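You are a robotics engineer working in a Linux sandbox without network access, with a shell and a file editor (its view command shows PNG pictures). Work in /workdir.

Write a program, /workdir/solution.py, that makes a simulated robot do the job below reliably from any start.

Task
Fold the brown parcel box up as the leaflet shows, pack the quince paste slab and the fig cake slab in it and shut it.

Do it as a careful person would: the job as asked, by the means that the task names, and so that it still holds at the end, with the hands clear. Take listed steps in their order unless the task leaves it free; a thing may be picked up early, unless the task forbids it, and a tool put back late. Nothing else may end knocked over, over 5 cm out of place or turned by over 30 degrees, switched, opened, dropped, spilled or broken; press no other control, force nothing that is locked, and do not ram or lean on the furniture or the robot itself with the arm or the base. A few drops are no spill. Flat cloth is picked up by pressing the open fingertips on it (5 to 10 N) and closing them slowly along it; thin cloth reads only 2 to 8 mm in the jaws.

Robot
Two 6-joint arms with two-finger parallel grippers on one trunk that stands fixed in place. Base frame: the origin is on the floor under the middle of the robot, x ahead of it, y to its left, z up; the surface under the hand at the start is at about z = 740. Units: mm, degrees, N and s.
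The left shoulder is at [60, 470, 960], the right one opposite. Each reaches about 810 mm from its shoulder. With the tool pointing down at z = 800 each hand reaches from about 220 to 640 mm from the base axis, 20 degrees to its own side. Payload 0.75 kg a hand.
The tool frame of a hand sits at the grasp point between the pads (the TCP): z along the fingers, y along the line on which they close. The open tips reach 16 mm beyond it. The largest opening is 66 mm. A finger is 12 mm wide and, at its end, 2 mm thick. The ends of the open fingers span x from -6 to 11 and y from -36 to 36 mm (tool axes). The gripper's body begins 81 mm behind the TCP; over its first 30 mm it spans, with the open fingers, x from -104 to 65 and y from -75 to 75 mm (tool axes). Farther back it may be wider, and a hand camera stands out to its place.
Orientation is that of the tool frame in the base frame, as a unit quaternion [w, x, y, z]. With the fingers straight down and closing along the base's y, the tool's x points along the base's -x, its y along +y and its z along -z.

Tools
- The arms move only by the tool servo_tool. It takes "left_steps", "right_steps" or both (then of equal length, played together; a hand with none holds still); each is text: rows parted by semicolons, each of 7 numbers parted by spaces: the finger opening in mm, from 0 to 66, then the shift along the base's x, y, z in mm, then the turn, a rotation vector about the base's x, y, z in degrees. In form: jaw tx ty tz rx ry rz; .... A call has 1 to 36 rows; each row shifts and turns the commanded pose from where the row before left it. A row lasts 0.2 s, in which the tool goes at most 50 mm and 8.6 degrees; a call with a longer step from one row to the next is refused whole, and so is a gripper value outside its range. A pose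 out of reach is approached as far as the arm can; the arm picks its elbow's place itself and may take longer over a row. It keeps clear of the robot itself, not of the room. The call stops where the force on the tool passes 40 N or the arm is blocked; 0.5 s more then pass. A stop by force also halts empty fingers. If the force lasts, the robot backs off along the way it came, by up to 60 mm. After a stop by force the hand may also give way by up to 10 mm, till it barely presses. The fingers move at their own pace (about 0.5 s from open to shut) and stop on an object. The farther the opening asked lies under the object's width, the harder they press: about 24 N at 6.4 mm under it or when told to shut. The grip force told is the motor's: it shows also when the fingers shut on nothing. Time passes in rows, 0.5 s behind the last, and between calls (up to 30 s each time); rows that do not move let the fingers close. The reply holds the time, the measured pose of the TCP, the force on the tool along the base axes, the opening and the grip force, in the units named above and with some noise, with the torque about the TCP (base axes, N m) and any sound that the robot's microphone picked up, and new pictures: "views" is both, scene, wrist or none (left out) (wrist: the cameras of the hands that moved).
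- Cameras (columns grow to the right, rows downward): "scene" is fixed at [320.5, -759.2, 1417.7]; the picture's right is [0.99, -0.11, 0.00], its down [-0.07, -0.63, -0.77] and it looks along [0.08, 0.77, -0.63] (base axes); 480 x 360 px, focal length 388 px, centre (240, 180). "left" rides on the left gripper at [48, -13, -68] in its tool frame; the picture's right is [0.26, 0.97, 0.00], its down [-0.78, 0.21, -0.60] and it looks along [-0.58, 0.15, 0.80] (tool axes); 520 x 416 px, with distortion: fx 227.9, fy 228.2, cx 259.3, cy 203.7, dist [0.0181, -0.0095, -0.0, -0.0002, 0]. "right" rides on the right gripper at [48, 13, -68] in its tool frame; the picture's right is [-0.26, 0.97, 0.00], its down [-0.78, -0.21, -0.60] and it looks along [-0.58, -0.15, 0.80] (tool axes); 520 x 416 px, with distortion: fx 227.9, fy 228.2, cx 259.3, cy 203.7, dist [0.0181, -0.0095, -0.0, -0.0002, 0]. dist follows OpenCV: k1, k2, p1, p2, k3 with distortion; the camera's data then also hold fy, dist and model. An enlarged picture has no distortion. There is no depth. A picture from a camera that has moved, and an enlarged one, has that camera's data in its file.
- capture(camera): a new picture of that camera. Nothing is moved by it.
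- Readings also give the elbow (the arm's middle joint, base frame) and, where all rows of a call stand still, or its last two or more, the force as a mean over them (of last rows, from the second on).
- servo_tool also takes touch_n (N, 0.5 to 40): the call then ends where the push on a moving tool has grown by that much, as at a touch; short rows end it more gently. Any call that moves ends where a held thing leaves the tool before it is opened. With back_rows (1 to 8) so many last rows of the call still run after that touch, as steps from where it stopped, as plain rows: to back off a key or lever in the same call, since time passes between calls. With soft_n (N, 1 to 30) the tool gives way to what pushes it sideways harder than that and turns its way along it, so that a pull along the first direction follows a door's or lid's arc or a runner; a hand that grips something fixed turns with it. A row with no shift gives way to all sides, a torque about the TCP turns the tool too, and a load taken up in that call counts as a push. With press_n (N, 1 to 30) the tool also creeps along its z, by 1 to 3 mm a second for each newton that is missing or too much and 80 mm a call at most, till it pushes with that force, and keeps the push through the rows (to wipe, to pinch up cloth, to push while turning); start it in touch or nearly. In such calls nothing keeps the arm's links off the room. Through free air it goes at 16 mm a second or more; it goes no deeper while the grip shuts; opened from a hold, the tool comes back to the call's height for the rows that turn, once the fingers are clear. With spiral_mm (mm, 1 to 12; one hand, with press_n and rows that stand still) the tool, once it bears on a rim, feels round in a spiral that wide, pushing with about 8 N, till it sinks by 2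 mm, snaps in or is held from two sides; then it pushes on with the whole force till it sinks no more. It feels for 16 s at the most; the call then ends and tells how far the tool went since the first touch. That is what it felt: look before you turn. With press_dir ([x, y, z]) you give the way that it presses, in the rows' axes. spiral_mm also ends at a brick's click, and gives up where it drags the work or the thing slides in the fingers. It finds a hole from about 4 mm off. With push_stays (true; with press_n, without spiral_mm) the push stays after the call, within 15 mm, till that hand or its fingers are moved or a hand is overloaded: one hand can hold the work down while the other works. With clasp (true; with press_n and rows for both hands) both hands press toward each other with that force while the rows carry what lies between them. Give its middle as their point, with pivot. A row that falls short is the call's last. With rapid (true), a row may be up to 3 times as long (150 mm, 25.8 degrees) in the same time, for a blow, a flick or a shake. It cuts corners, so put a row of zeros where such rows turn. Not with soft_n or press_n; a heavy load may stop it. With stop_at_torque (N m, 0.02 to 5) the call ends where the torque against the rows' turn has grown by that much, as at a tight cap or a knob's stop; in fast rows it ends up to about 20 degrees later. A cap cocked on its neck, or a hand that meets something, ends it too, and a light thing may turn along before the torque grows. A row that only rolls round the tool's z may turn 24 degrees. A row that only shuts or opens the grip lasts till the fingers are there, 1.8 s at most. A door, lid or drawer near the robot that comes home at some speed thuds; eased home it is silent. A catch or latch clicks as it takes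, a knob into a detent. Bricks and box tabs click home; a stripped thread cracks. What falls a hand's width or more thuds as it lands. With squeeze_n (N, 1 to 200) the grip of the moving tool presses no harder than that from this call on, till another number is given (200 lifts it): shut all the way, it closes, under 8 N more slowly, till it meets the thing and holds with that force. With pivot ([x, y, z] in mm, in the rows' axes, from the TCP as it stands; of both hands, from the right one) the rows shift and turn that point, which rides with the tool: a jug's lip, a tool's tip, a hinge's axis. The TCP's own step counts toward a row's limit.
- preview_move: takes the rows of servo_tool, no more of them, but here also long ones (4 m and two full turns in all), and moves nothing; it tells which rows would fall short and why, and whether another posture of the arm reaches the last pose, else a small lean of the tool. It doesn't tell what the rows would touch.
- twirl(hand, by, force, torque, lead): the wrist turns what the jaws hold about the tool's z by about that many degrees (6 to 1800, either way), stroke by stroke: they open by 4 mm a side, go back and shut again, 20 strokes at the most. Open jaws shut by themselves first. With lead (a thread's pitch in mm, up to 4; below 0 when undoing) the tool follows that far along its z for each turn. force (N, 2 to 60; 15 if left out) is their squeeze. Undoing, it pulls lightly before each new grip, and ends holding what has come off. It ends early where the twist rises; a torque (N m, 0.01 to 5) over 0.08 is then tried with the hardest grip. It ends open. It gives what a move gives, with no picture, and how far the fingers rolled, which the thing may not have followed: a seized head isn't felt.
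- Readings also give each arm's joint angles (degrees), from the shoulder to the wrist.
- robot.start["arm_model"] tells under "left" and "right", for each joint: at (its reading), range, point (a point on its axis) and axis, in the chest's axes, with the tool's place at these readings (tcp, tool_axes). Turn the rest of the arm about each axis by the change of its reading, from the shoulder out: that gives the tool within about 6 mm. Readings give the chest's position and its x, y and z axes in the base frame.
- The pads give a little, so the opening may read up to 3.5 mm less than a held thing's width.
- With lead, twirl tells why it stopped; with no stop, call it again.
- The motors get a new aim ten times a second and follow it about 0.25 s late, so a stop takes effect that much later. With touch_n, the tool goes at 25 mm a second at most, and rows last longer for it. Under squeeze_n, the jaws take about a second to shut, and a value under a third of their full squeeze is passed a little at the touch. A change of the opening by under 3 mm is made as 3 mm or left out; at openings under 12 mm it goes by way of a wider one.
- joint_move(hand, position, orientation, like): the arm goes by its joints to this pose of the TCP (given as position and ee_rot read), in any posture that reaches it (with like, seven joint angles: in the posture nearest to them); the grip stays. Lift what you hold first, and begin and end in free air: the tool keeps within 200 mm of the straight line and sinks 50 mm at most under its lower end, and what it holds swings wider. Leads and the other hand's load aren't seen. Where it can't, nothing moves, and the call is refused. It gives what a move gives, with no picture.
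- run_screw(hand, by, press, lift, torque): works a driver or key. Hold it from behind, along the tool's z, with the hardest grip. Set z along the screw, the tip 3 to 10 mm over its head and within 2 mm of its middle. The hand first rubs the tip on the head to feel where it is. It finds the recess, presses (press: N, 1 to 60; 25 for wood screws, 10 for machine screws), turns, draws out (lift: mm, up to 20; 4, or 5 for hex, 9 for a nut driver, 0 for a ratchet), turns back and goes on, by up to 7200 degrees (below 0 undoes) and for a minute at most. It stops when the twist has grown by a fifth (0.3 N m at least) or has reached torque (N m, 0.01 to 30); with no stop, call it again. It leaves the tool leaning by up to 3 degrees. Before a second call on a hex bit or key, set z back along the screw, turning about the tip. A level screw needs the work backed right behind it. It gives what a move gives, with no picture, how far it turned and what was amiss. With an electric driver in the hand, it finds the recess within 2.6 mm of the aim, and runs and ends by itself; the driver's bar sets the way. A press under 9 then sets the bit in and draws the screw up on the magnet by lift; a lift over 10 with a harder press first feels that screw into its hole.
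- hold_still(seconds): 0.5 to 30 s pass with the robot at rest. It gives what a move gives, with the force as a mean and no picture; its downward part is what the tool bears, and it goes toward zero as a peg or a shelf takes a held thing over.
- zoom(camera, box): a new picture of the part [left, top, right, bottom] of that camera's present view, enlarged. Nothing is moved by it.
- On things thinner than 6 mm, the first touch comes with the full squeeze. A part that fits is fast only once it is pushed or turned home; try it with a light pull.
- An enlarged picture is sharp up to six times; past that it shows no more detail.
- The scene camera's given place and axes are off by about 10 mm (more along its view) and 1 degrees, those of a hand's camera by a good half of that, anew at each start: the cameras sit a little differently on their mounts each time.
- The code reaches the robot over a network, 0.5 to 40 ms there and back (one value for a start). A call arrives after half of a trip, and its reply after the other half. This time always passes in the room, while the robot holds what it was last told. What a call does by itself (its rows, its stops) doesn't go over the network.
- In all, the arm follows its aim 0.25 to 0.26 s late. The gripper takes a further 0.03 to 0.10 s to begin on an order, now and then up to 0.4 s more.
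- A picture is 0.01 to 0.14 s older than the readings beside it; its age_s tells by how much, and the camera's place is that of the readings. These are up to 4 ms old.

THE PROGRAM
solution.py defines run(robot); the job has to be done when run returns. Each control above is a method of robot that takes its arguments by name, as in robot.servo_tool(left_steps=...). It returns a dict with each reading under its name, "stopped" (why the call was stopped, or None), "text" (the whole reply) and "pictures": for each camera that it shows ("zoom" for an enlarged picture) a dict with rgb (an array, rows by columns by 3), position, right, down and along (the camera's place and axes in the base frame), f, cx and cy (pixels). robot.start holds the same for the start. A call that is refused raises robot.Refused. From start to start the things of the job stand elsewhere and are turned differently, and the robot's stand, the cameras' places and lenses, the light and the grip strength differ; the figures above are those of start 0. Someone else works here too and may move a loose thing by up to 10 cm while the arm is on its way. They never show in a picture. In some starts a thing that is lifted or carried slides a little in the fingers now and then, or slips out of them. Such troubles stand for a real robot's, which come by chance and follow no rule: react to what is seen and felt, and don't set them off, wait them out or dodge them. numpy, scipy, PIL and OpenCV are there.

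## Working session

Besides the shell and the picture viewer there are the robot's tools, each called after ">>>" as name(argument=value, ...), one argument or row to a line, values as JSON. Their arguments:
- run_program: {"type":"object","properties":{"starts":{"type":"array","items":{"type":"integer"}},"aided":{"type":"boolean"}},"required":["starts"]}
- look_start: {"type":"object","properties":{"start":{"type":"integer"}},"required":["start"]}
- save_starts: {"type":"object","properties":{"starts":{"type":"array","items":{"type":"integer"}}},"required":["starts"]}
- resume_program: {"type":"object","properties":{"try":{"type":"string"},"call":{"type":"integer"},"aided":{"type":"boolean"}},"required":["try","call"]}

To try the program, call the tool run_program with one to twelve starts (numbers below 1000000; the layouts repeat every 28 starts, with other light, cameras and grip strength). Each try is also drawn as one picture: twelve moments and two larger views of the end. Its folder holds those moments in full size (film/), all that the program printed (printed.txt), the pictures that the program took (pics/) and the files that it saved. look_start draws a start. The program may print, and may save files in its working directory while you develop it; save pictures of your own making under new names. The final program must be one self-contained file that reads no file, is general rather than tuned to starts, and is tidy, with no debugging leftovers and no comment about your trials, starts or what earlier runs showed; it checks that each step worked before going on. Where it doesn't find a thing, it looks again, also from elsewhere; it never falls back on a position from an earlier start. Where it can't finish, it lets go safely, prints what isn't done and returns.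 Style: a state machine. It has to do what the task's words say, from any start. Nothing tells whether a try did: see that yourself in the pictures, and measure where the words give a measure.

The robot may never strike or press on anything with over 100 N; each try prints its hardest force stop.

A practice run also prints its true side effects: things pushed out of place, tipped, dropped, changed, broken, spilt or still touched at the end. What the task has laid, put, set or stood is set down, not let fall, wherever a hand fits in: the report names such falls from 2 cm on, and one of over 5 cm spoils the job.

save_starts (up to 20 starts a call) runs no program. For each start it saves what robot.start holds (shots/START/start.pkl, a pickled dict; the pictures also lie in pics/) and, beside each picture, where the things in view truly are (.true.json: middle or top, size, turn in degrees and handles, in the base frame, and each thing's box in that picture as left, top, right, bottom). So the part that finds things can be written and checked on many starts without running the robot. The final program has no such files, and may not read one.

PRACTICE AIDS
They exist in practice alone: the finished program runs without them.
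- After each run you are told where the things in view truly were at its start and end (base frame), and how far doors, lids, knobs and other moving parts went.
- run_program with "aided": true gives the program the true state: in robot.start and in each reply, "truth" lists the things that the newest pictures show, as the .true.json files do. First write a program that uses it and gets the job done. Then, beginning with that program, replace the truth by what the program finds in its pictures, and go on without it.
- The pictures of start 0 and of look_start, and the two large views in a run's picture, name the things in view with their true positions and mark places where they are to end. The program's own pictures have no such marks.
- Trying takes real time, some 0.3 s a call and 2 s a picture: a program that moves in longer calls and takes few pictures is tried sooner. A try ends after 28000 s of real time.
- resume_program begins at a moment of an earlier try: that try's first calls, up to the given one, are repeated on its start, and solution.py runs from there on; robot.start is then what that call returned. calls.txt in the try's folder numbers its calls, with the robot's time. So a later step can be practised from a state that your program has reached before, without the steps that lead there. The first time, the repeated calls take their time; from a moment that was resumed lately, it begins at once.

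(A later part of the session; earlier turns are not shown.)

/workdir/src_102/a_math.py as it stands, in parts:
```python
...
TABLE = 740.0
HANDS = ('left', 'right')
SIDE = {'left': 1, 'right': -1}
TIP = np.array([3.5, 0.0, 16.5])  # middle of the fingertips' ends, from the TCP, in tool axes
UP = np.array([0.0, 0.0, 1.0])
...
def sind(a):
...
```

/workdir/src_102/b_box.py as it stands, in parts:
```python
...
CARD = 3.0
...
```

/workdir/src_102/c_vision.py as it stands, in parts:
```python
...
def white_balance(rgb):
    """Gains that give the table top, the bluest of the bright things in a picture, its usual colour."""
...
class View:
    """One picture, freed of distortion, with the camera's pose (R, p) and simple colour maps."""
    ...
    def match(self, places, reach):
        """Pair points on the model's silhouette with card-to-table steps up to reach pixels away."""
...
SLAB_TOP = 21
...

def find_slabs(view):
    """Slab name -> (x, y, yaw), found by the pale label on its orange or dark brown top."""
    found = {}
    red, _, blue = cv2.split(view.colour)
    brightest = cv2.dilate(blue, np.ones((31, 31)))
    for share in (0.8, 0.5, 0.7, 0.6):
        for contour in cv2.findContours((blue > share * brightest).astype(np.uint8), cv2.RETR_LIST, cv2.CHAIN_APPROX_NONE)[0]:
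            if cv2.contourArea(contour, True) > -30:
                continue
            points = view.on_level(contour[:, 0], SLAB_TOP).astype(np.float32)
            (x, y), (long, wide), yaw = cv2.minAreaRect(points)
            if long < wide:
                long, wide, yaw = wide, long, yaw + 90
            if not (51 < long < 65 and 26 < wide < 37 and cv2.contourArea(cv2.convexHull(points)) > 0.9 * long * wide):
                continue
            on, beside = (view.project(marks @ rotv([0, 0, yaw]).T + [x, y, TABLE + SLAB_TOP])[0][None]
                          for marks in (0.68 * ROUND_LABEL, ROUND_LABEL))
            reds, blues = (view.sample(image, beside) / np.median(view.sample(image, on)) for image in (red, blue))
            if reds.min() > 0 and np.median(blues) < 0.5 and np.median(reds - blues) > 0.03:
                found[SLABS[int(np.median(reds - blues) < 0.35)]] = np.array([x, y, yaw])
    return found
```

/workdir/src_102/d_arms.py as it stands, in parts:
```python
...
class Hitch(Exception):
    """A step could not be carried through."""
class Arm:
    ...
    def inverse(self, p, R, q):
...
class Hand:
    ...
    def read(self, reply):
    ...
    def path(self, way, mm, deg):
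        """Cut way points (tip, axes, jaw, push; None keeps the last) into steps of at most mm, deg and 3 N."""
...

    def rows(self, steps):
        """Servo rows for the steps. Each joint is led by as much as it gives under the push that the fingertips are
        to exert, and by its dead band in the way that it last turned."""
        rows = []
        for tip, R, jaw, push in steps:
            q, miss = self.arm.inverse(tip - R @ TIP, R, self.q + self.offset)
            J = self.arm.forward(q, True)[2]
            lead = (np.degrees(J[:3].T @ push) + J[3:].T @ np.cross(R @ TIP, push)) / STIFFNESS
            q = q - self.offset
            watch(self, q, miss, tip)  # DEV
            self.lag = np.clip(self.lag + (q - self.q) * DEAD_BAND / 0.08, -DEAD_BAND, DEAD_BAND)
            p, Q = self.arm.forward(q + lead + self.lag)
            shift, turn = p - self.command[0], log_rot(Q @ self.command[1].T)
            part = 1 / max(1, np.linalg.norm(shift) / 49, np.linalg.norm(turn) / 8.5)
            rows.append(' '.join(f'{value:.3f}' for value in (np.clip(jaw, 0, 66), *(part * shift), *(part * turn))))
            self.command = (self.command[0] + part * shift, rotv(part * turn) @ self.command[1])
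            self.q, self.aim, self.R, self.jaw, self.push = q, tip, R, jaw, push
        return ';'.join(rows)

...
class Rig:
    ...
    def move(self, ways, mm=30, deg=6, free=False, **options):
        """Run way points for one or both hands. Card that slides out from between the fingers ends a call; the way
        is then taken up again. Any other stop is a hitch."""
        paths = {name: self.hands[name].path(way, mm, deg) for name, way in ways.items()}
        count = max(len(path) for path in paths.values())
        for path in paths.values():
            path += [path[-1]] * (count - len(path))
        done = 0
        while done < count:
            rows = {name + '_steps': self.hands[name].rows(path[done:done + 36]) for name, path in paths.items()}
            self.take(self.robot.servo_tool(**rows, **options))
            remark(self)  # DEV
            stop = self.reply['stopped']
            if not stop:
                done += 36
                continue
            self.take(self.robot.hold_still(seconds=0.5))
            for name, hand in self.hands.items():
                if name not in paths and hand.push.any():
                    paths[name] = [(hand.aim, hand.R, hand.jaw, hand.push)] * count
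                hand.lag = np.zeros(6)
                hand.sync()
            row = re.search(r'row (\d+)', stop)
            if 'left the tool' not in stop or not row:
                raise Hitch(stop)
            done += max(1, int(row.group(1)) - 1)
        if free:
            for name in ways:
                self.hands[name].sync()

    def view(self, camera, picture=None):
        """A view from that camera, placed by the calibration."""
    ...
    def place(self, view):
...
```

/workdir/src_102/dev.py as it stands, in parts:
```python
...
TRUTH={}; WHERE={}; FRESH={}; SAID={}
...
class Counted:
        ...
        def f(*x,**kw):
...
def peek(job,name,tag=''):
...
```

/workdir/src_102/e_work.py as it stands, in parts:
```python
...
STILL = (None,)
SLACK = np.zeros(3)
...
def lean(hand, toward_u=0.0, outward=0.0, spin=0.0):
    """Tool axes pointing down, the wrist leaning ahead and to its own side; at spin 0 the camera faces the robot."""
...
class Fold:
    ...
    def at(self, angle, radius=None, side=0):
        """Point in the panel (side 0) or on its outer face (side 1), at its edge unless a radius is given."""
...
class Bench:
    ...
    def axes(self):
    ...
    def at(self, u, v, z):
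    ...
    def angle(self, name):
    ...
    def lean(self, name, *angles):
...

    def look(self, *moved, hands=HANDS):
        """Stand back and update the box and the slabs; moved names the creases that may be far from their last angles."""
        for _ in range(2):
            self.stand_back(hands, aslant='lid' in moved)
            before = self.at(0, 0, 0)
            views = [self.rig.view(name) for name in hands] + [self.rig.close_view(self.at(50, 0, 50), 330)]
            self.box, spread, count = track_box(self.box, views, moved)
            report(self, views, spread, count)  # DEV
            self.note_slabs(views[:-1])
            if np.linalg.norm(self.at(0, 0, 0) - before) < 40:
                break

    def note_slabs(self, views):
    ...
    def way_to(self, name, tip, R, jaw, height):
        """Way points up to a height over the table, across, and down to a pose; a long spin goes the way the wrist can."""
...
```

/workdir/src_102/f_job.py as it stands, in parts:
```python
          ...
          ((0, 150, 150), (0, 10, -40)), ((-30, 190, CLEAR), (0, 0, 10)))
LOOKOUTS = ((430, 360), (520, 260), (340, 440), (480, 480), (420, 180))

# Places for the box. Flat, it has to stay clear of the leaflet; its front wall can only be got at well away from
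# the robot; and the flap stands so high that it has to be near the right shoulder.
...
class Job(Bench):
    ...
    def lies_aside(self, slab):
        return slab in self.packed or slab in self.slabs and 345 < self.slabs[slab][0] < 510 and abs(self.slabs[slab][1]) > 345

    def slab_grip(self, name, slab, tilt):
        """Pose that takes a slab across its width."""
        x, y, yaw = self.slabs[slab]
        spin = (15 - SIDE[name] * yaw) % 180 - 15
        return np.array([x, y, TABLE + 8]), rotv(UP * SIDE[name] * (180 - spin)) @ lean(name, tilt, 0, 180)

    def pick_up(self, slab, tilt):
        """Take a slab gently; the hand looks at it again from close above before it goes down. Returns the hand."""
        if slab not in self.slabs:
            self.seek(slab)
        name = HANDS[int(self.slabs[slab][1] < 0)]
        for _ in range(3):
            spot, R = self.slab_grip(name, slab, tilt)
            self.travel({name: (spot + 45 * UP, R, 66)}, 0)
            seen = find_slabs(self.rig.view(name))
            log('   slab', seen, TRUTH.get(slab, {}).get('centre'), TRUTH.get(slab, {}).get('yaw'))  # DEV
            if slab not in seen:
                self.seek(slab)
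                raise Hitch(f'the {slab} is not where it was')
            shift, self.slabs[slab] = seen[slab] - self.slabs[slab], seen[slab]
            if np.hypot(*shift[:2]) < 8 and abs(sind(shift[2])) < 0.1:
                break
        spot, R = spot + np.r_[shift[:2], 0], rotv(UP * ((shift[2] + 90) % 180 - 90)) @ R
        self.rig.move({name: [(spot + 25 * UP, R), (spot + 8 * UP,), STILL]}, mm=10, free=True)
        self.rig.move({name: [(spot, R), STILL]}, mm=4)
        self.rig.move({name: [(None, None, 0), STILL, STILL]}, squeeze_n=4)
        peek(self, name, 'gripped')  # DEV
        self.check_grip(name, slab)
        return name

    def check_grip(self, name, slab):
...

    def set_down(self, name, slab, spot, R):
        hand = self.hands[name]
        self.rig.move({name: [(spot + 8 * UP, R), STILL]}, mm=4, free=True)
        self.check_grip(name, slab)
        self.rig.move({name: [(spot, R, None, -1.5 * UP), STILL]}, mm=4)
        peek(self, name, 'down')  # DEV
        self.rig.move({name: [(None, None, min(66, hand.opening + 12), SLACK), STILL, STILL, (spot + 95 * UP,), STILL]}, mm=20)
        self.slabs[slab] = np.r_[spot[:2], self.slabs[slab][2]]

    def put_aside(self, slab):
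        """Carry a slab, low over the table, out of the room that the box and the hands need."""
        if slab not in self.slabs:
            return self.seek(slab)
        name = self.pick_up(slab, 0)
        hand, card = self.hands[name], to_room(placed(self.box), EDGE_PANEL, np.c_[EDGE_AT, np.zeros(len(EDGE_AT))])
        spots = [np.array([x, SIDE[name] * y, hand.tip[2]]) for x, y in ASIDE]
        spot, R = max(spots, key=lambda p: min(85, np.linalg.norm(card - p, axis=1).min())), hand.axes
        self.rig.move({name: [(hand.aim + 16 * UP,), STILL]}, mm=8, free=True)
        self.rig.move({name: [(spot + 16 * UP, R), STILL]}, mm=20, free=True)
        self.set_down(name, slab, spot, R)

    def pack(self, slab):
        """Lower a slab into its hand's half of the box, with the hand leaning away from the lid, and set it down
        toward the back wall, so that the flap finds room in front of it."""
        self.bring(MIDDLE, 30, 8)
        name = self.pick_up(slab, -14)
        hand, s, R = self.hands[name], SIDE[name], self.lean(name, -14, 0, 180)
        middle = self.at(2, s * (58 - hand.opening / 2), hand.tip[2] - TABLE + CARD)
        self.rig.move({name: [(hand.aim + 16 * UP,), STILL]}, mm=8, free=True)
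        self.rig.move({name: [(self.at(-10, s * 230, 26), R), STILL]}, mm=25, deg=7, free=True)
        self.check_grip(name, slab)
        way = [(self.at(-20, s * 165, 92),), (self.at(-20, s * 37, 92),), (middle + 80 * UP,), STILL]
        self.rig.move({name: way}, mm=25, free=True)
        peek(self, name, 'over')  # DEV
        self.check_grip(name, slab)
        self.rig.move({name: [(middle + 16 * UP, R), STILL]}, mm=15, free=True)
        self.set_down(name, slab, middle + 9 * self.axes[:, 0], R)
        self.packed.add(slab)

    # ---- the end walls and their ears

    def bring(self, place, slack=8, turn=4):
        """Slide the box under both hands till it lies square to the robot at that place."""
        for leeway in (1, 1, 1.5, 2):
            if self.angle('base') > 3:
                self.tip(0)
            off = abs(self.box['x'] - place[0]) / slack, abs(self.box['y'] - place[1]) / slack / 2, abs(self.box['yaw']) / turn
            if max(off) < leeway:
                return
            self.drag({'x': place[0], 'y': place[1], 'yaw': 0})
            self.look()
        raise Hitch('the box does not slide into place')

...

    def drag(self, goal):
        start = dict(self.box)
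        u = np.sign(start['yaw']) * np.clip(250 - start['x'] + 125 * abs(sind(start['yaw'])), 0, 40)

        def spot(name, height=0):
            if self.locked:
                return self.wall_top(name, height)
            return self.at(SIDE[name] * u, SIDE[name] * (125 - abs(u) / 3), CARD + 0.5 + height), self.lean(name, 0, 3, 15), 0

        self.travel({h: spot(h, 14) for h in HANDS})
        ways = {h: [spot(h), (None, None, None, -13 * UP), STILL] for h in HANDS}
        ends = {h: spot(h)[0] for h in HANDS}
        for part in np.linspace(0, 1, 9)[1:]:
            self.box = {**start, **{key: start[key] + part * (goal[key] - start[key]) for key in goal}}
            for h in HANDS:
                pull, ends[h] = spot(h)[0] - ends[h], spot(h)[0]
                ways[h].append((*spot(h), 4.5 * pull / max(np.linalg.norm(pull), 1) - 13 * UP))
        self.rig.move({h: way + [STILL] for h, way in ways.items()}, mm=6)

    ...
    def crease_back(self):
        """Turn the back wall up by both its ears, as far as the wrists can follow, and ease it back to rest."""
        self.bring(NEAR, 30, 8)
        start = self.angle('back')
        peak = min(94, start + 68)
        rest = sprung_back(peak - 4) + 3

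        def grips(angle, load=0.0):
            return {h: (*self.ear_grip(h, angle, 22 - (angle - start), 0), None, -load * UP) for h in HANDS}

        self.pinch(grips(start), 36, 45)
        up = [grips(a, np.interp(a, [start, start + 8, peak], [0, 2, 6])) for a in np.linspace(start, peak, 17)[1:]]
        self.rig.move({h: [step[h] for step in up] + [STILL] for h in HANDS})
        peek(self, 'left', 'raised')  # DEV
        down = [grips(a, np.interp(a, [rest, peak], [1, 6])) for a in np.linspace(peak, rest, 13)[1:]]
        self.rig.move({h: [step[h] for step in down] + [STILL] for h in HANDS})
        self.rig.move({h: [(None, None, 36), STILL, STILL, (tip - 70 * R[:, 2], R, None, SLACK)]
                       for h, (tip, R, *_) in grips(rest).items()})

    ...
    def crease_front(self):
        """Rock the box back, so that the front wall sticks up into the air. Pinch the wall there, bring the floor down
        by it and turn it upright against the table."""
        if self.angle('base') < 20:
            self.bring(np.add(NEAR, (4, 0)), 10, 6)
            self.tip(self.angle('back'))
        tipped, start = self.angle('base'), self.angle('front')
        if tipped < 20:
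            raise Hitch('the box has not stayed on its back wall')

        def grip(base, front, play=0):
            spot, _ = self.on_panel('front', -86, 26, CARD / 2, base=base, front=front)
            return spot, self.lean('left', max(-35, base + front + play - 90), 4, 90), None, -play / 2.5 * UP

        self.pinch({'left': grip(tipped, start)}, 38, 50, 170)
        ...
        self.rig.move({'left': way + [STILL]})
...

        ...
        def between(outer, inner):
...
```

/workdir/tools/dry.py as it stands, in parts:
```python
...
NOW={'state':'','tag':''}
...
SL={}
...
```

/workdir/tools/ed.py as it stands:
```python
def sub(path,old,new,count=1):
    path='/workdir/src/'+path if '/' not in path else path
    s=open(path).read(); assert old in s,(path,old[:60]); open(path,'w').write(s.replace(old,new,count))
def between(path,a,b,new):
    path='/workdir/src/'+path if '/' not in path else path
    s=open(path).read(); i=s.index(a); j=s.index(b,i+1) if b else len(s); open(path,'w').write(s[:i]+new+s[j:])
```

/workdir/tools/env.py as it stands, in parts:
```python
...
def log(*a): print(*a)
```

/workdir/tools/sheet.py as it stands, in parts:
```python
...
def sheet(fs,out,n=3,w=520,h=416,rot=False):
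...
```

```bash
cd /workdir && cat tools/pics.py | head -20; sed -n 33,36p runs/103_start13/calls.txt | cut -c1-300; python3 tools/pics.py 103_start14 16 37; python3 tools/summ.py 103 12 'left side' | head -12
```

```text
"""pics.py RUNDIR first last -> sheet of the pictures taken by those calls"""
import sys,glob,re,json
sys.path.insert(0,'/workdir/tools'); from sheet import sheet
d='/workdir/runs/'+sys.argv[1]; a,b=int(sys.argv[2]),int(sys.argv[3])
calls=[int(l.split()[0]) for l in open(d+'/calls.txt') if re.match(r'\d+ ',l) and l.split()[-1] in('capture','zoom')]
fs=sorted(glob.glob(d+'/pics/*.png'),key=lambda f:int(f.split('/')[-1].split('_')[0]))
n=min(len(fs),len(calls)); m=list(zip(calls[-n:],fs[-n:])); sel=[(c,f) for c,f in m if a<=c<=b]
print([(c,f.split('/')[-1]) for c,f in sel]); w=int(sys.argv[4]) if len(sys.argv)>4 else 520
sheet([f for c,f in sel],'/workdir/v/a.png',min(len(sel),1560//w),w,int(w*.8))
33 51.7 s servo_tool
34 58.3 s servo_tool
35 59.3 s hold_still
36 62.1 s servo_tool
[(16, '020_zoom.png'), (18, '023_left.png'), (20, '026_left.png'), (21, '027_right.png'), (23, '029_left.png'), (24, '030_right.png'), (26, '032_left.png'), (27, '033_right.png'), (29, '036_left.png'), (30, '037_right.png'), (32, '039_left.png'), (33, '040_right.png'), (35, '042_left.png'), (36, '043_right.png'), (37, '044_zoom.png')]
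== #182 t=311 left side locked 1
REACH right [364.6 33.2 884.2] 5.0 [52 62 22 20 101 147]
NOTE#183 ['right hand out of reach, approached as far as the arm can=row 13 (row 13: joint 2 at its end (1 is at the shoulder); short by 4.0 mm and 1.0 degrees)']
#187 pinched [1.2 2 1.3] [6 7 -0] [-6 5 -2] 1.9 T[377,20,775 y0 t35] lfe=102
   MOVED box [377 20 775] [339 -5 742] -89.0 0
  look#191 434 x=344.2/339.0 y=-3.9/-5.0 yaw=0.7/1.0 front=86.0/85.9 lfe=92.0/101.5~2
#196 under [-0.8 0.6 -0.4] [-4 4 3] [0 -1 0] 66.0 T[342,-2,755 y1 t13] front=74 lfe=102
#199 peak [-0.1 -0.6 -5.3] [-4 5 2] [1 0 13] 27.9 T[339,-4,742 y1 t0] front=85 li=7 lo=86 lt=7
  look#203 450 x=344.0/339.0 y=-3.9/-4.0 yaw=1.0/1.0 lo=41.4/40.1 lfe=91.9/101.5~2
#208 pinched [-0.1 0.8 0.4] [5 -3 6] [1 1 12] 1.9 T[339,-4,741 y1 t0] lfe=102 li=1 lt=1
  look#214 428 x=341.8/336.0 y=-2.7/-3.0 yaw=1.0/1.0 front=75.4/75.6 back=78.5/78.3 lfe=92.0/101.5~2
  look#218 410 x=341.6/336.0 y=-2.6/-3.0 yaw=1.2/1.0 back=89.4/89.3 lfe=92.0/101.5~2
```

View /workdir/v/a.png

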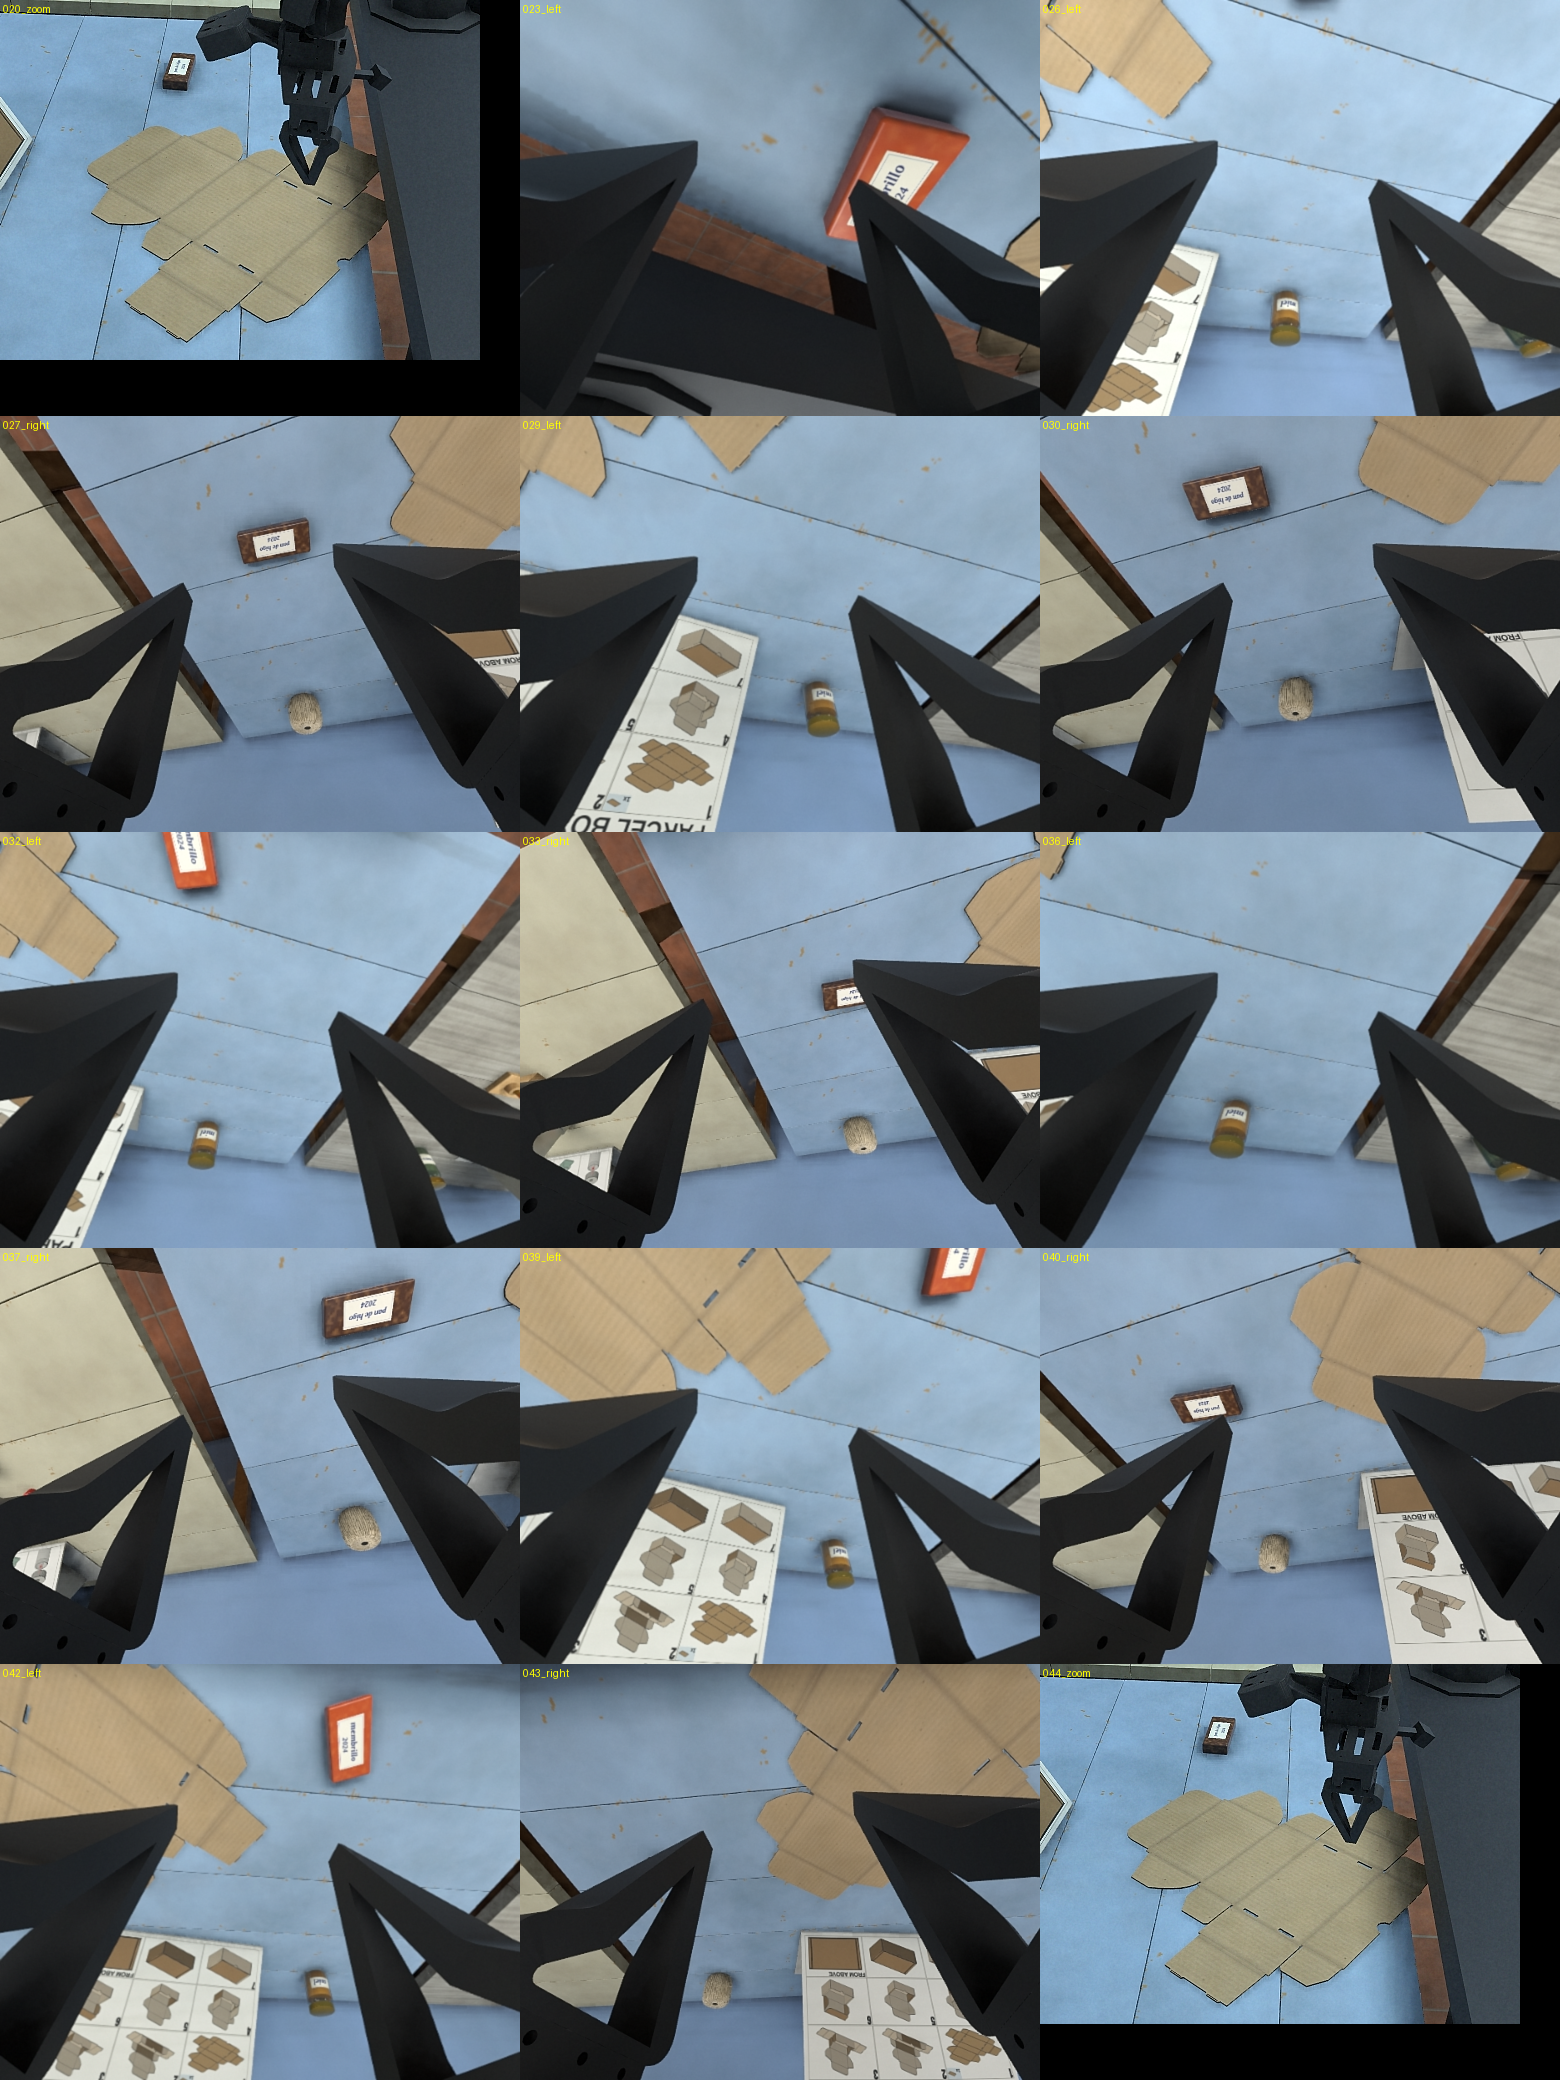

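```bash
cd /workdir && python3 - <<'E'
import cv2,numpy as np
a=[cv2.imread(f'runs/103_start13/o{n}.jpg') for n in ('032','039')]
cv2.imwrite('v/a.png',np.vstack([cv2.resize(i,(1800,480),interpolation=cv2.INTER_AREA) for i in a]))
E
```

```text
(no output)
```

View /workdir/v/a.png

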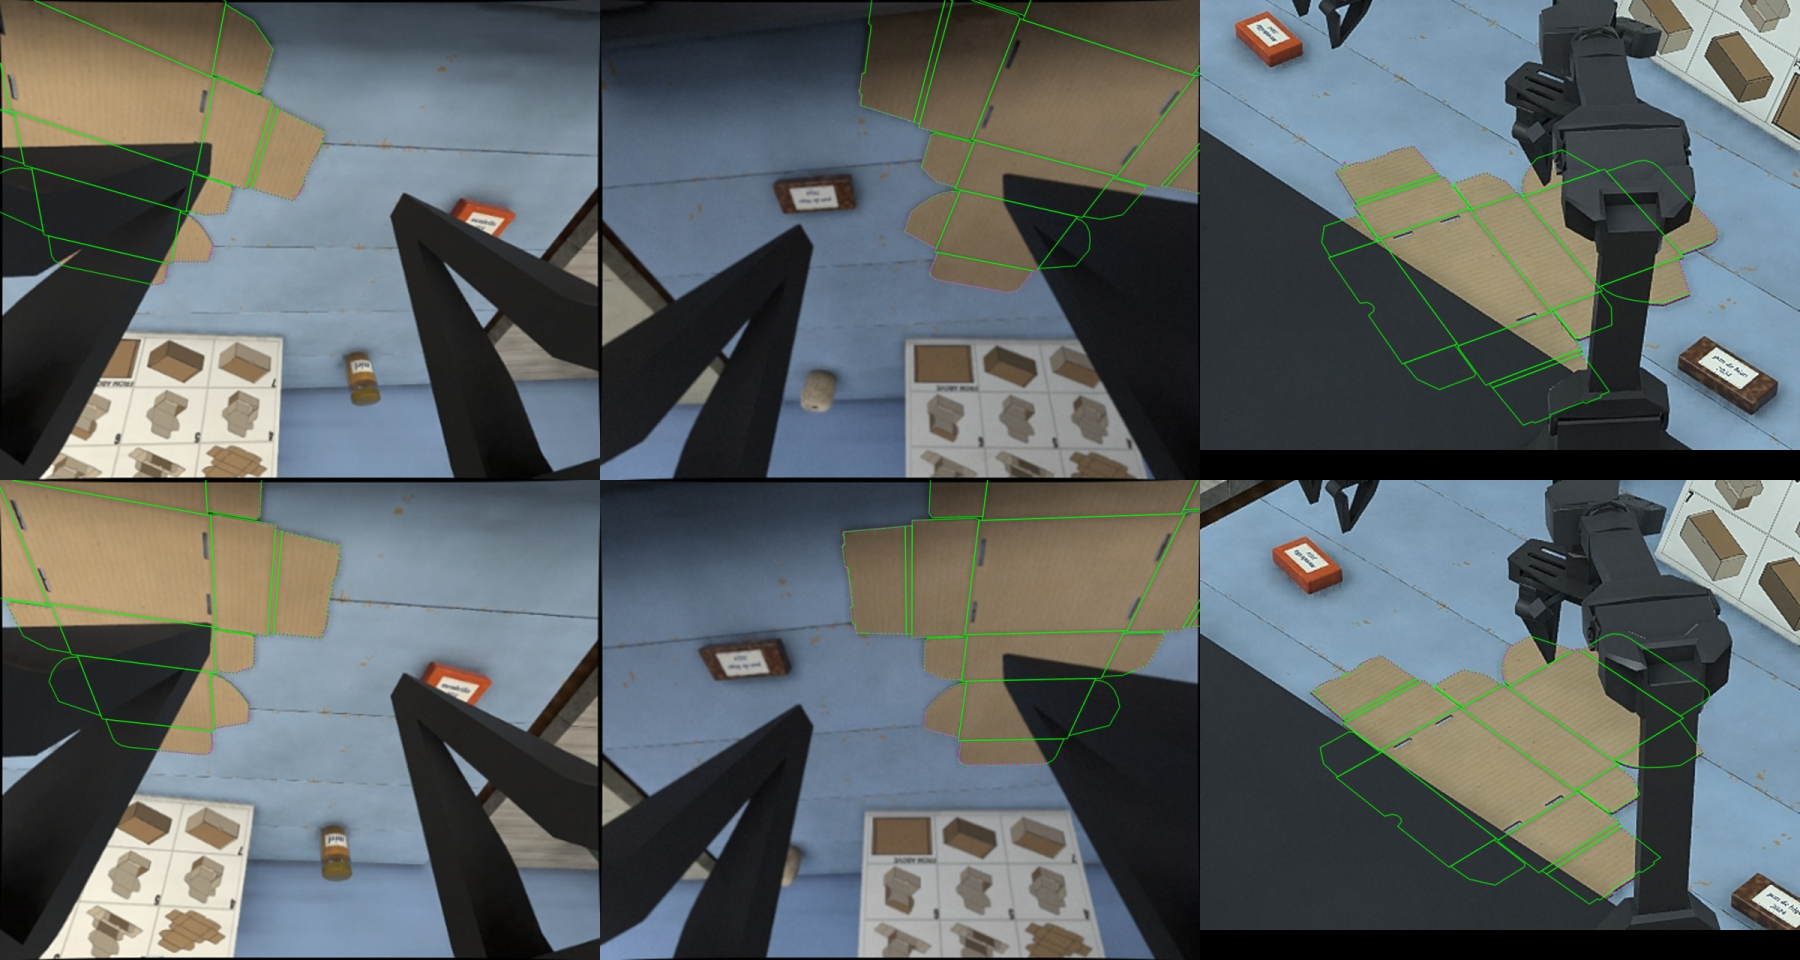

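```bash
cd /workdir && cat tools/env.py; cat > /tmp/inhand.py <<'E'
import sys,glob,re,json,pickle
sys.path.insert(0,'/workdir/tools')
exec(''.join(open(p).read() for p in sorted(glob.glob('/workdir/src/[a-c]_*.py'))))
from sheet import sheet
def pic(f):
    j=json.load(open(f[:-4]+'.json')); j['rgb']=cv2.imread(f)[...,::-1].copy(); return j
show=[]
for d in sorted(glob.glob('/workdir/runs/103_start*')):
    calls=[int(l.split()[0]) for l in open(d+'/calls.txt') if re.match(r'\d+ ',l) and l.split()[-1] in('capture','zoom')]
    fs=sorted(glob.glob(d+'/pics/*.png'),key=lambda f:int(f.split('/')[-1].split('_')[0]))
    n=min(len(fs),len(calls)); m=dict(zip(calls[-n:],fs[-n:])); L=open(d+'/log.txt').read()
    gains={c:white_balance(pic([f for f in fs if c in f.split('/')[-1]][0])['rgb']) for c in HANDS}
    def V(c):
        cam=m[c].split('_')[-1][:-4]; return View(pic(m[c]),cam,gains[cam])
    out=[]
    for b in re.split(r'^== ',L,flags=re.M):
        if 'packed' not in b.split('\n')[0]: continue
        c=int(re.search(r'#(\d+) gripped',b).group(1)); out.append('G:'+','.join(k[0] for k in find_slabs(V(c))))
        if d.endswith('17'): show+=[m[c],m[int(re.search(r'#(\d+) over',b).group(1))]]
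        c=int(re.findall(r'look#(\d+)',b)[-1]); out.append('L:'+'|'.join(','.join(k[0] for k in find_slabs(V(c-i))) for i in(2,1)))
    if d.endswith('17'): show+=[m[c-2],m[c-1]]
    print(d[-2:],out)
sheet(show,'/workdir/v/a.png',3,480,384)
E
python3 /tmp/inhand.py
```

```text
import glob,json
exec(''.join(open(p).read() for p in sorted(glob.glob('/workdir/src/[a-y]_*.py')))+open('/workdir/src/dev.py').read())
def shot(s):
    TRUTH.clear(); WHERE.clear()
    for c in ['scene','right','left']: note_truth({'truth':json.load(open(f'/workdir/shots/{s}/pics/000_{c}.true.json'))['things']})
    return pickle.load(open(f'/workdir/shots/{s}/start.pkl','rb'))
class Fake:
    def __init__(s,r): s.start=r
def pic(path):
    d=json.load(open(path[:-4]+'.json')); d['rgb']=cv2.imread(path)[...,::-1].copy(); return d
def log(*a): print(*a)
11 ['G:q', 'L:q|q,f', 'G:f', 'L:f,q|f']
12 ['G:q', 'L:q|f,q', 'G:f', 'L:q,f|f,q']
13 []
14 ['G:q', 'L:q|q', 'G:f', 'L:q,f|q,f']
15 ['G:q', 'L:q|f,q', 'G:f', 'L:q,f|f,q']
16 ['G:', 'L:|', 'G:f', 'L:f|f']
17 ['G:', 'L:q|f,q', 'G:f', 'L:q,f|f,q']
18 ['G:q', 'L:q|q', 'G:f', 'L:q,f|f,q']
19 ['G:q', 'L:q|f,q', 'G:f', 'L:q,f|f,q']
```

View /workdir/v/a.png

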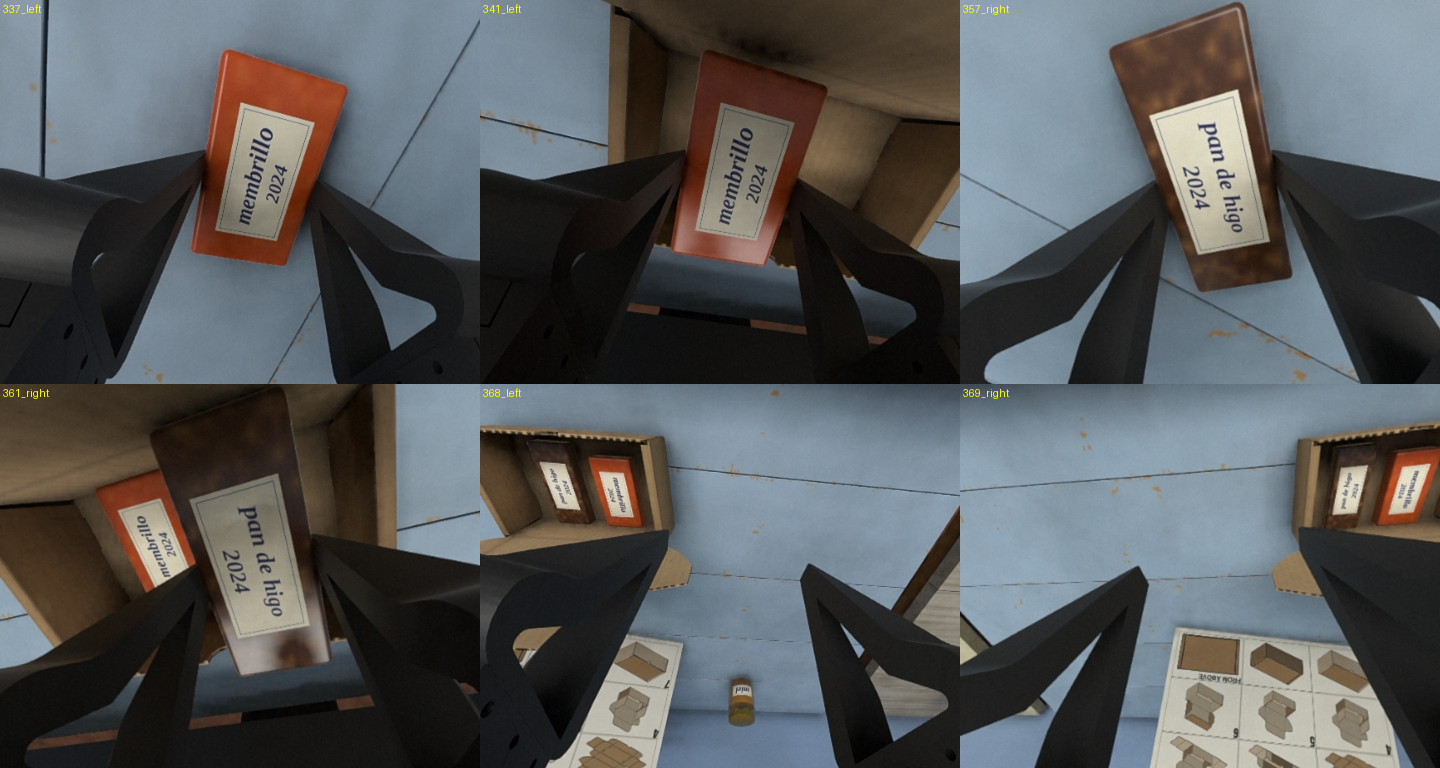

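```bash
cd /workdir && python3 - <<'E'
exec(open('tools/ed.py').read())
# reach check before anything moves
sub('d_arms.py','''    def rows(self, steps):''','''    def check_reach(self, steps):
        q = self.q + self.offset
        for tip, R, _, _ in steps:
            q, miss = self.arm.inverse(tip - R @ TIP, R, q)
            if miss > 30:
                raise Hitch(f'the {self.name} arm cannot reach {tip.round()}')

    def rows(self, steps):''')
sub('d_arms.py','''        for path in paths.values():
            path +=''','''        for name, path in paths.items():
            self.hands[name].check_reach(path)
            path +=''')
sub('e_work.py','''    def look(self, *moved''','''    def sliding(self, place, steps):
        """Move the box's model step by step till it lies square at that place; yields the share of the way gone."""
        start = dict(self.box)
        for part in np.linspace(0, 1, steps + 1)[1:]:
            self.box.update({key: start[key] + part * (end - start[key]) for key, end in zip(('x', 'y', 'yaw'), (*place, 0))})
            yield part

    def look(self, *moved''')
sub('f_job.py',"LOOKOUTS = ((430, 360), (520, 260), (340, 440), (480, 480), (420, 180))","LOOKOUTS = ((380, 350), (280, 330), (480, 260), (290, 470), (460, 480), (320, 130))")
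between('f_job.py',"# Places for the box.","ASIDE =",'''# Places for the box. Flat, it has to stay clear of the leaflet; its front wall can only rise and be got at away from
# the robot; and the flap stands so high that it has to be near the right shoulder.
NEAR, ROCKING, FAR, MIDDLE, RIGHT = (305, 0), (330, 0), (380, 0), (345, 0), (342, -125)
''')
sub('f_job.py','''        """Pose that takes a slab across its width."""
        x, y, yaw = self.slabs[slab]
        spin = (15 - SIDE[name] * yaw) % 180 - 15
''','''        """Pose that takes a slab across its width, with the wrist spun as near to its packing pose as it can be."""
        x, y, yaw = self.slabs[slab]
        shoulder = self.hands[name].arm.points[0]
        most = min(200, 162 + SIDE[name] * np.degrees(np.arctan2(shoulder[1] - y, x - shoulder[0])))
        spin = most - (most + SIDE[name] * yaw) % 180
''')
between('f_job.py',"    def set_down(","    def put_aside(",'''    def set_down(self, name, slab, spot, R):
        hand = self.hands[name]
        self.rig.move({name: [(spot + 8 * UP, R), STILL]}, mm=4, free=True)
        self.check_grip(name, slab)
        self.rig.move({name: [(spot, R, None, -1.5 * UP), STILL]}, mm=4)
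        peek(self, name, 'down')  # DEV
        self.rig.move({name: [(None, None, min(66, hand.opening + 12), SLACK), STILL, STILL, (spot + 95 * UP,), STILL]}, mm=20)
        del self.slabs[slab]
        self.note_slabs([self.rig.view(name)])
        log('   lies', self.slabs.get(slab), self.packed, TRUTH.get(slab, {}).get('centre'))  # DEV

''')
between('f_job.py',"        hand, s, R = self.hands[name], SIDE[name], self.lean(name, -14, 0, 180)","    # ---- the end walls",'''        rig, hand, s, R = self.rig, self.hands[name], SIDE[name], self.lean(name, -14, 0, 180)
        ground = hand.tip[2] - TABLE
        beside, over_wall = self.at(-10, s * 230, ground), [self.at(-20, s * v, 92) for v in (165, 37)]
        rig.move({name: [(hand.aim + 16 * UP,), STILL]}, mm=8, free=True)
        rig.move({name: self.way_to(name, beside + 18 * UP, R, 0, 0)}, mm=25, deg=7, free=True)
        self.check_grip(name, slab)
        seen = find_slabs(rig.view(name), hand.tip[2] - TABLE - ground).get(slab, hand.tip)
        off_centre = np.r_[seen[:2] - hand.tip[:2], 0]
        log('   in hand', off_centre, seen[2])  # DEV
        middle = self.at(2, s * (58 - hand.opening / 2), ground + CARD) - off_centre
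        try:
            rig.move({name: [*((spot - off_centre,) for spot in over_wall), (middle + 80 * UP,), STILL]}, mm=25, free=True)
            self.check_grip(name, slab)
            rig.move({name: [(middle + 16 * UP, R), STILL]}, mm=15, free=True)
            self.set_down(name, slab, middle + 9 * self.axes[:, 0], R)
        finally:
            if hand.holds:
                rig.move({name: [(spot, R, 0, SLACK) for spot in (*over_wall[::-1], beside + 18 * UP)]}, mm=25, free=True)
                self.set_down(name, slab, beside, R)

''')
sub('f_job.py','''        return slab in self.packed or slab in self.slabs and 345 < self.slabs[slab][0] < 510 and abs(self.slabs[slab][1]) > 345''',
'''        if slab not in self.slabs:
            return False
        x, y, _ = self.slabs[slab]
        return len(self.locked) == 2 or 345 < x < 510 and abs(y) > 345''')
sub('f_job.py',"self.drag({'x': place[0], 'y': place[1], 'yaw': 0})","self.drag(place)")
sub('f_job.py','''    def drag(self, goal):
        start = dict(self.box)
        u = np.sign(start['yaw']) * np.clip(250 - start['x'] + 125 * abs(sind(start['yaw'])), 0, 40)
''','''    def drag(self, place):
        u = np.sign(self.box['yaw']) * np.clip(250 - self.box['x'] + 125 * abs(sind(self.box['yaw'])), 0, 40)
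''')
sub('f_job.py','''        for part in np.linspace(0, 1, 9)[1:]:
            self.box = {**start, **{key: start[key] + part * (goal[key] - start[key]) for key in goal}}
''','''        for _ in self.sliding(place, 8):
''')
sub('f_job.py','''        self.bring(NEAR, 30, 8)
        start = self.angle('back')''','''        self.bring(NEAR if self.angle('back') < 15 else ROCKING, 25, 8)
        start = self.angle('back')''')
sub('f_job.py',"down = [grips(a, np.interp(a, [rest, peak], [1, 6])) for a in np.linspace(peak, rest, 13)[1:]]","down = [grips(peak + part * (rest - peak), 6 - 5 * part) for part in self.sliding(ROCKING, 12)]")
sub('f_job.py',"self.bring(np.add(NEAR, (4, 0)), 10, 6)","self.bring(ROCKING, 10)")
sub('c_vision.py','''def find_slabs(view):
    """Slab name -> (x, y, yaw), found by the pale label on its orange or dark brown top."""''','''def find_slabs(view, lift=0):
    """Slab name -> (x, y, yaw) of slabs that far over the table, found by the pale label on an orange or dark brown top."""''')
sub('c_vision.py',"contour[:, 0], SLAB_TOP)","contour[:, 0], SLAB_TOP + lift)")
sub('c_vision.py',"[x, y, TABLE + SLAB_TOP])","[x, y, TABLE + SLAB_TOP + lift])")
E
cat tools/dry.py
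```

```text
"""Kinematic dry run of solution.py (dev build) from saved start N: prints REACH / SINGULAR warnings and exceptions."""
import pickle,base64,builtins,sys,json
G={}; exec(open('/workdir/solution.py').read(),G); G['STATE']=None; G['STOP']=None
import numpy as np
from scipy.spatial.transform import Rotation
GUESS={'back ear':88,'top':0,'back':[27,38,86],'front':[41,72,86],'outer':40,'flap':65,'lid':90}
class Dry:
    Refused=RuntimeError
    def __init__(s,n):
        s.start=pickle.load(open(f'/workdir/shots/{n}/start.pkl','rb')); G['TRUTH'].clear(); G['WHERE'].clear()
        for c in ['scene','right','left']: G['note_truth']({'truth':json.load(open(f'/workdir/shots/{n}/pics/000_{c}.true.json'))['things']})
        s.arm={n:G['Arm'](s.start['arm_model'][n],np.array(s.start['chest position'],float)) for n in G['HANDS']}
        s.r=dict(s.start); s.cmd={}; s.q={}; s.rows=0; s.calls=0; s.sq=200
        H={n:G['Hand'](n,s.start).__dict__ for n in s.arm}
        for n in s.arm: s.cmd[n]=H[n]['command']; s.q[n]=H[n]['joints']; s.set(n,H[n]['jaw'])
        s.start=dict(s.r); s.r['heard']='click'; s.r['t']=0
    def set(s,n,jaw):
        s.q[n]=s.arm[n].inverse(*s.cmd[n],s.q[n])[0]; p,R=s.arm[n].forward(s.q[n]); x,y,z,w=Rotation.from_matrix(R).as_quat()
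        s.r.update({n+'_position':p,n+'_ee_rot':[w,x,y,z],n+'_joint angles':np.insert(s.q[n],2,0),n+'_opening':max(jaw,{4:46,16:5}.get(s.sq,2.)),'stopped':None,n+'_torque':[0,0,0]})
    def servo_tool(s,**k):
        s.sq=k.get('squeeze_n',s.sq); s.calls+=1
        for n in s.arm:
            for row in filter(None,k.get(n+'_steps','').split(';')):
                v=np.array(row.split(),float); assert 0<=v[0]<=66,v
                s.cmd[n]=(s.cmd[n][0]+v[1:4],G['rotv'](v[4:])@s.cmd[n][1]); s.set(n,v[0]); s.rows+=1
                if HOOK: HOOK(s)
        return dict(s.r)
    def hold_still(s,**k): return dict(s.r)
HOOK=None
def sync(self):
    if not hasattr(self,'q'): self.q=self.joints; self.command=self.arm.forward(self.q)
    self.aim,self.R=self.arm.forward(self.q+self.offset); self.aim=self.aim+self.R@G['TIP']; self.push=np.zeros(3)
G['Hand'].sync=sync
_read=G['Hand'].read
def read(self,reply):
    _read(self,reply)
    if hasattr(self,'aim'): self.tip,self.axes=self.aim,self.R
G['Hand'].read=read
G['remark']=lambda rig:G['WARNED'].clear()
NOW={'state':'','tag':''}
def mark(job,*a,**k): NOW['tag']=a[-1] if a else ''; NOW['job']=job
for f in('snap','peek','save_state','closeup','truth'): G[f]=mark
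SL={}
G['find_slabs']=lambda *a,**k:{n:p for n,p in SL.items() if n not in NOW['job'].packed}
G['Rig'].view=G['Rig'].close_view=lambda self,*a,**k:None
G['MAXTRY']=4
G['report']=lambda *a:None
if hasattr(G['Bench'],'check_place'): G['Bench'].check_place=lambda *a:None
def track(box,views,moved):
    box=dict(box)
    for key in moved:
        g=GUESS.get(key,GUESS.get(key.split(' ',1)[-1],box.get(key,0)))
        box[key]=g if np.isscalar(g) else ([a for a in g if a>box.get(key,0)+5] or g[-1:])[0]
    return box,{},700
G['track_box']=track
_down=G['Job'].set_down
def set_down(self,name,slab,spot,R): SL[slab]=np.r_[spot[:2],SL[slab][2]]; _down(self,name,slab,spot,R)
G['Job'].set_down=set_down
def survey(self):
    T=G['true_box'](); self.box={k:T[k] for k in('x','y','yaw')}; self.calibrated=True
    SL.update({k:np.r_[G['TRUTH'][k]['centre'][:2],G['TRUTH'][k]['yaw']] for k in G['SLABS']})
G['Job'].survey=survey
def log(*a):
    if a[0].startswith('=='): NOW.update(state=a[1],tag='')
    if a[0] in('REACH','SINGULAR','HITCH'): builtins.print(' ',NOW['state'],'after',NOW['tag'],':',*a)
G['log']=log
if __name__=='__main__':
    for n in sys.argv[1:] or [0]:
        d=Dry(n); G['run'](d); print(n,d.rows,'rows',d.calls,'calls')
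```

```bash
cd /workdir && python3 - <<'E'
exec(open('tools/ed.py').read())
sub('/workdir/tools/dry.py',"G['find_slabs']=lambda *a,**k:{n:p for n,p in SL.items() if n not in NOW['job'].packed}","G['find_slabs']=lambda v,lift=0:{} if lift else dict(SL)")
E
python3 tools/build.py MAXTRY=3 && ls shots | tr '\n' ' ' && (for n in $(seq 0 27); do echo $n; done | xargs -P 4 -n 7 python3 tools/dry.py 2>&1 | grep -v "is folded" | cut -c1-170 | grep -v rows | sort | uniq -c | sort -rn | head -30)
```

```text
0 1 10 11 12 13 14 15 16 17 18 19 2 20 21 22 23 24 25 26 27 3 4 5 6 7 8 9 
```

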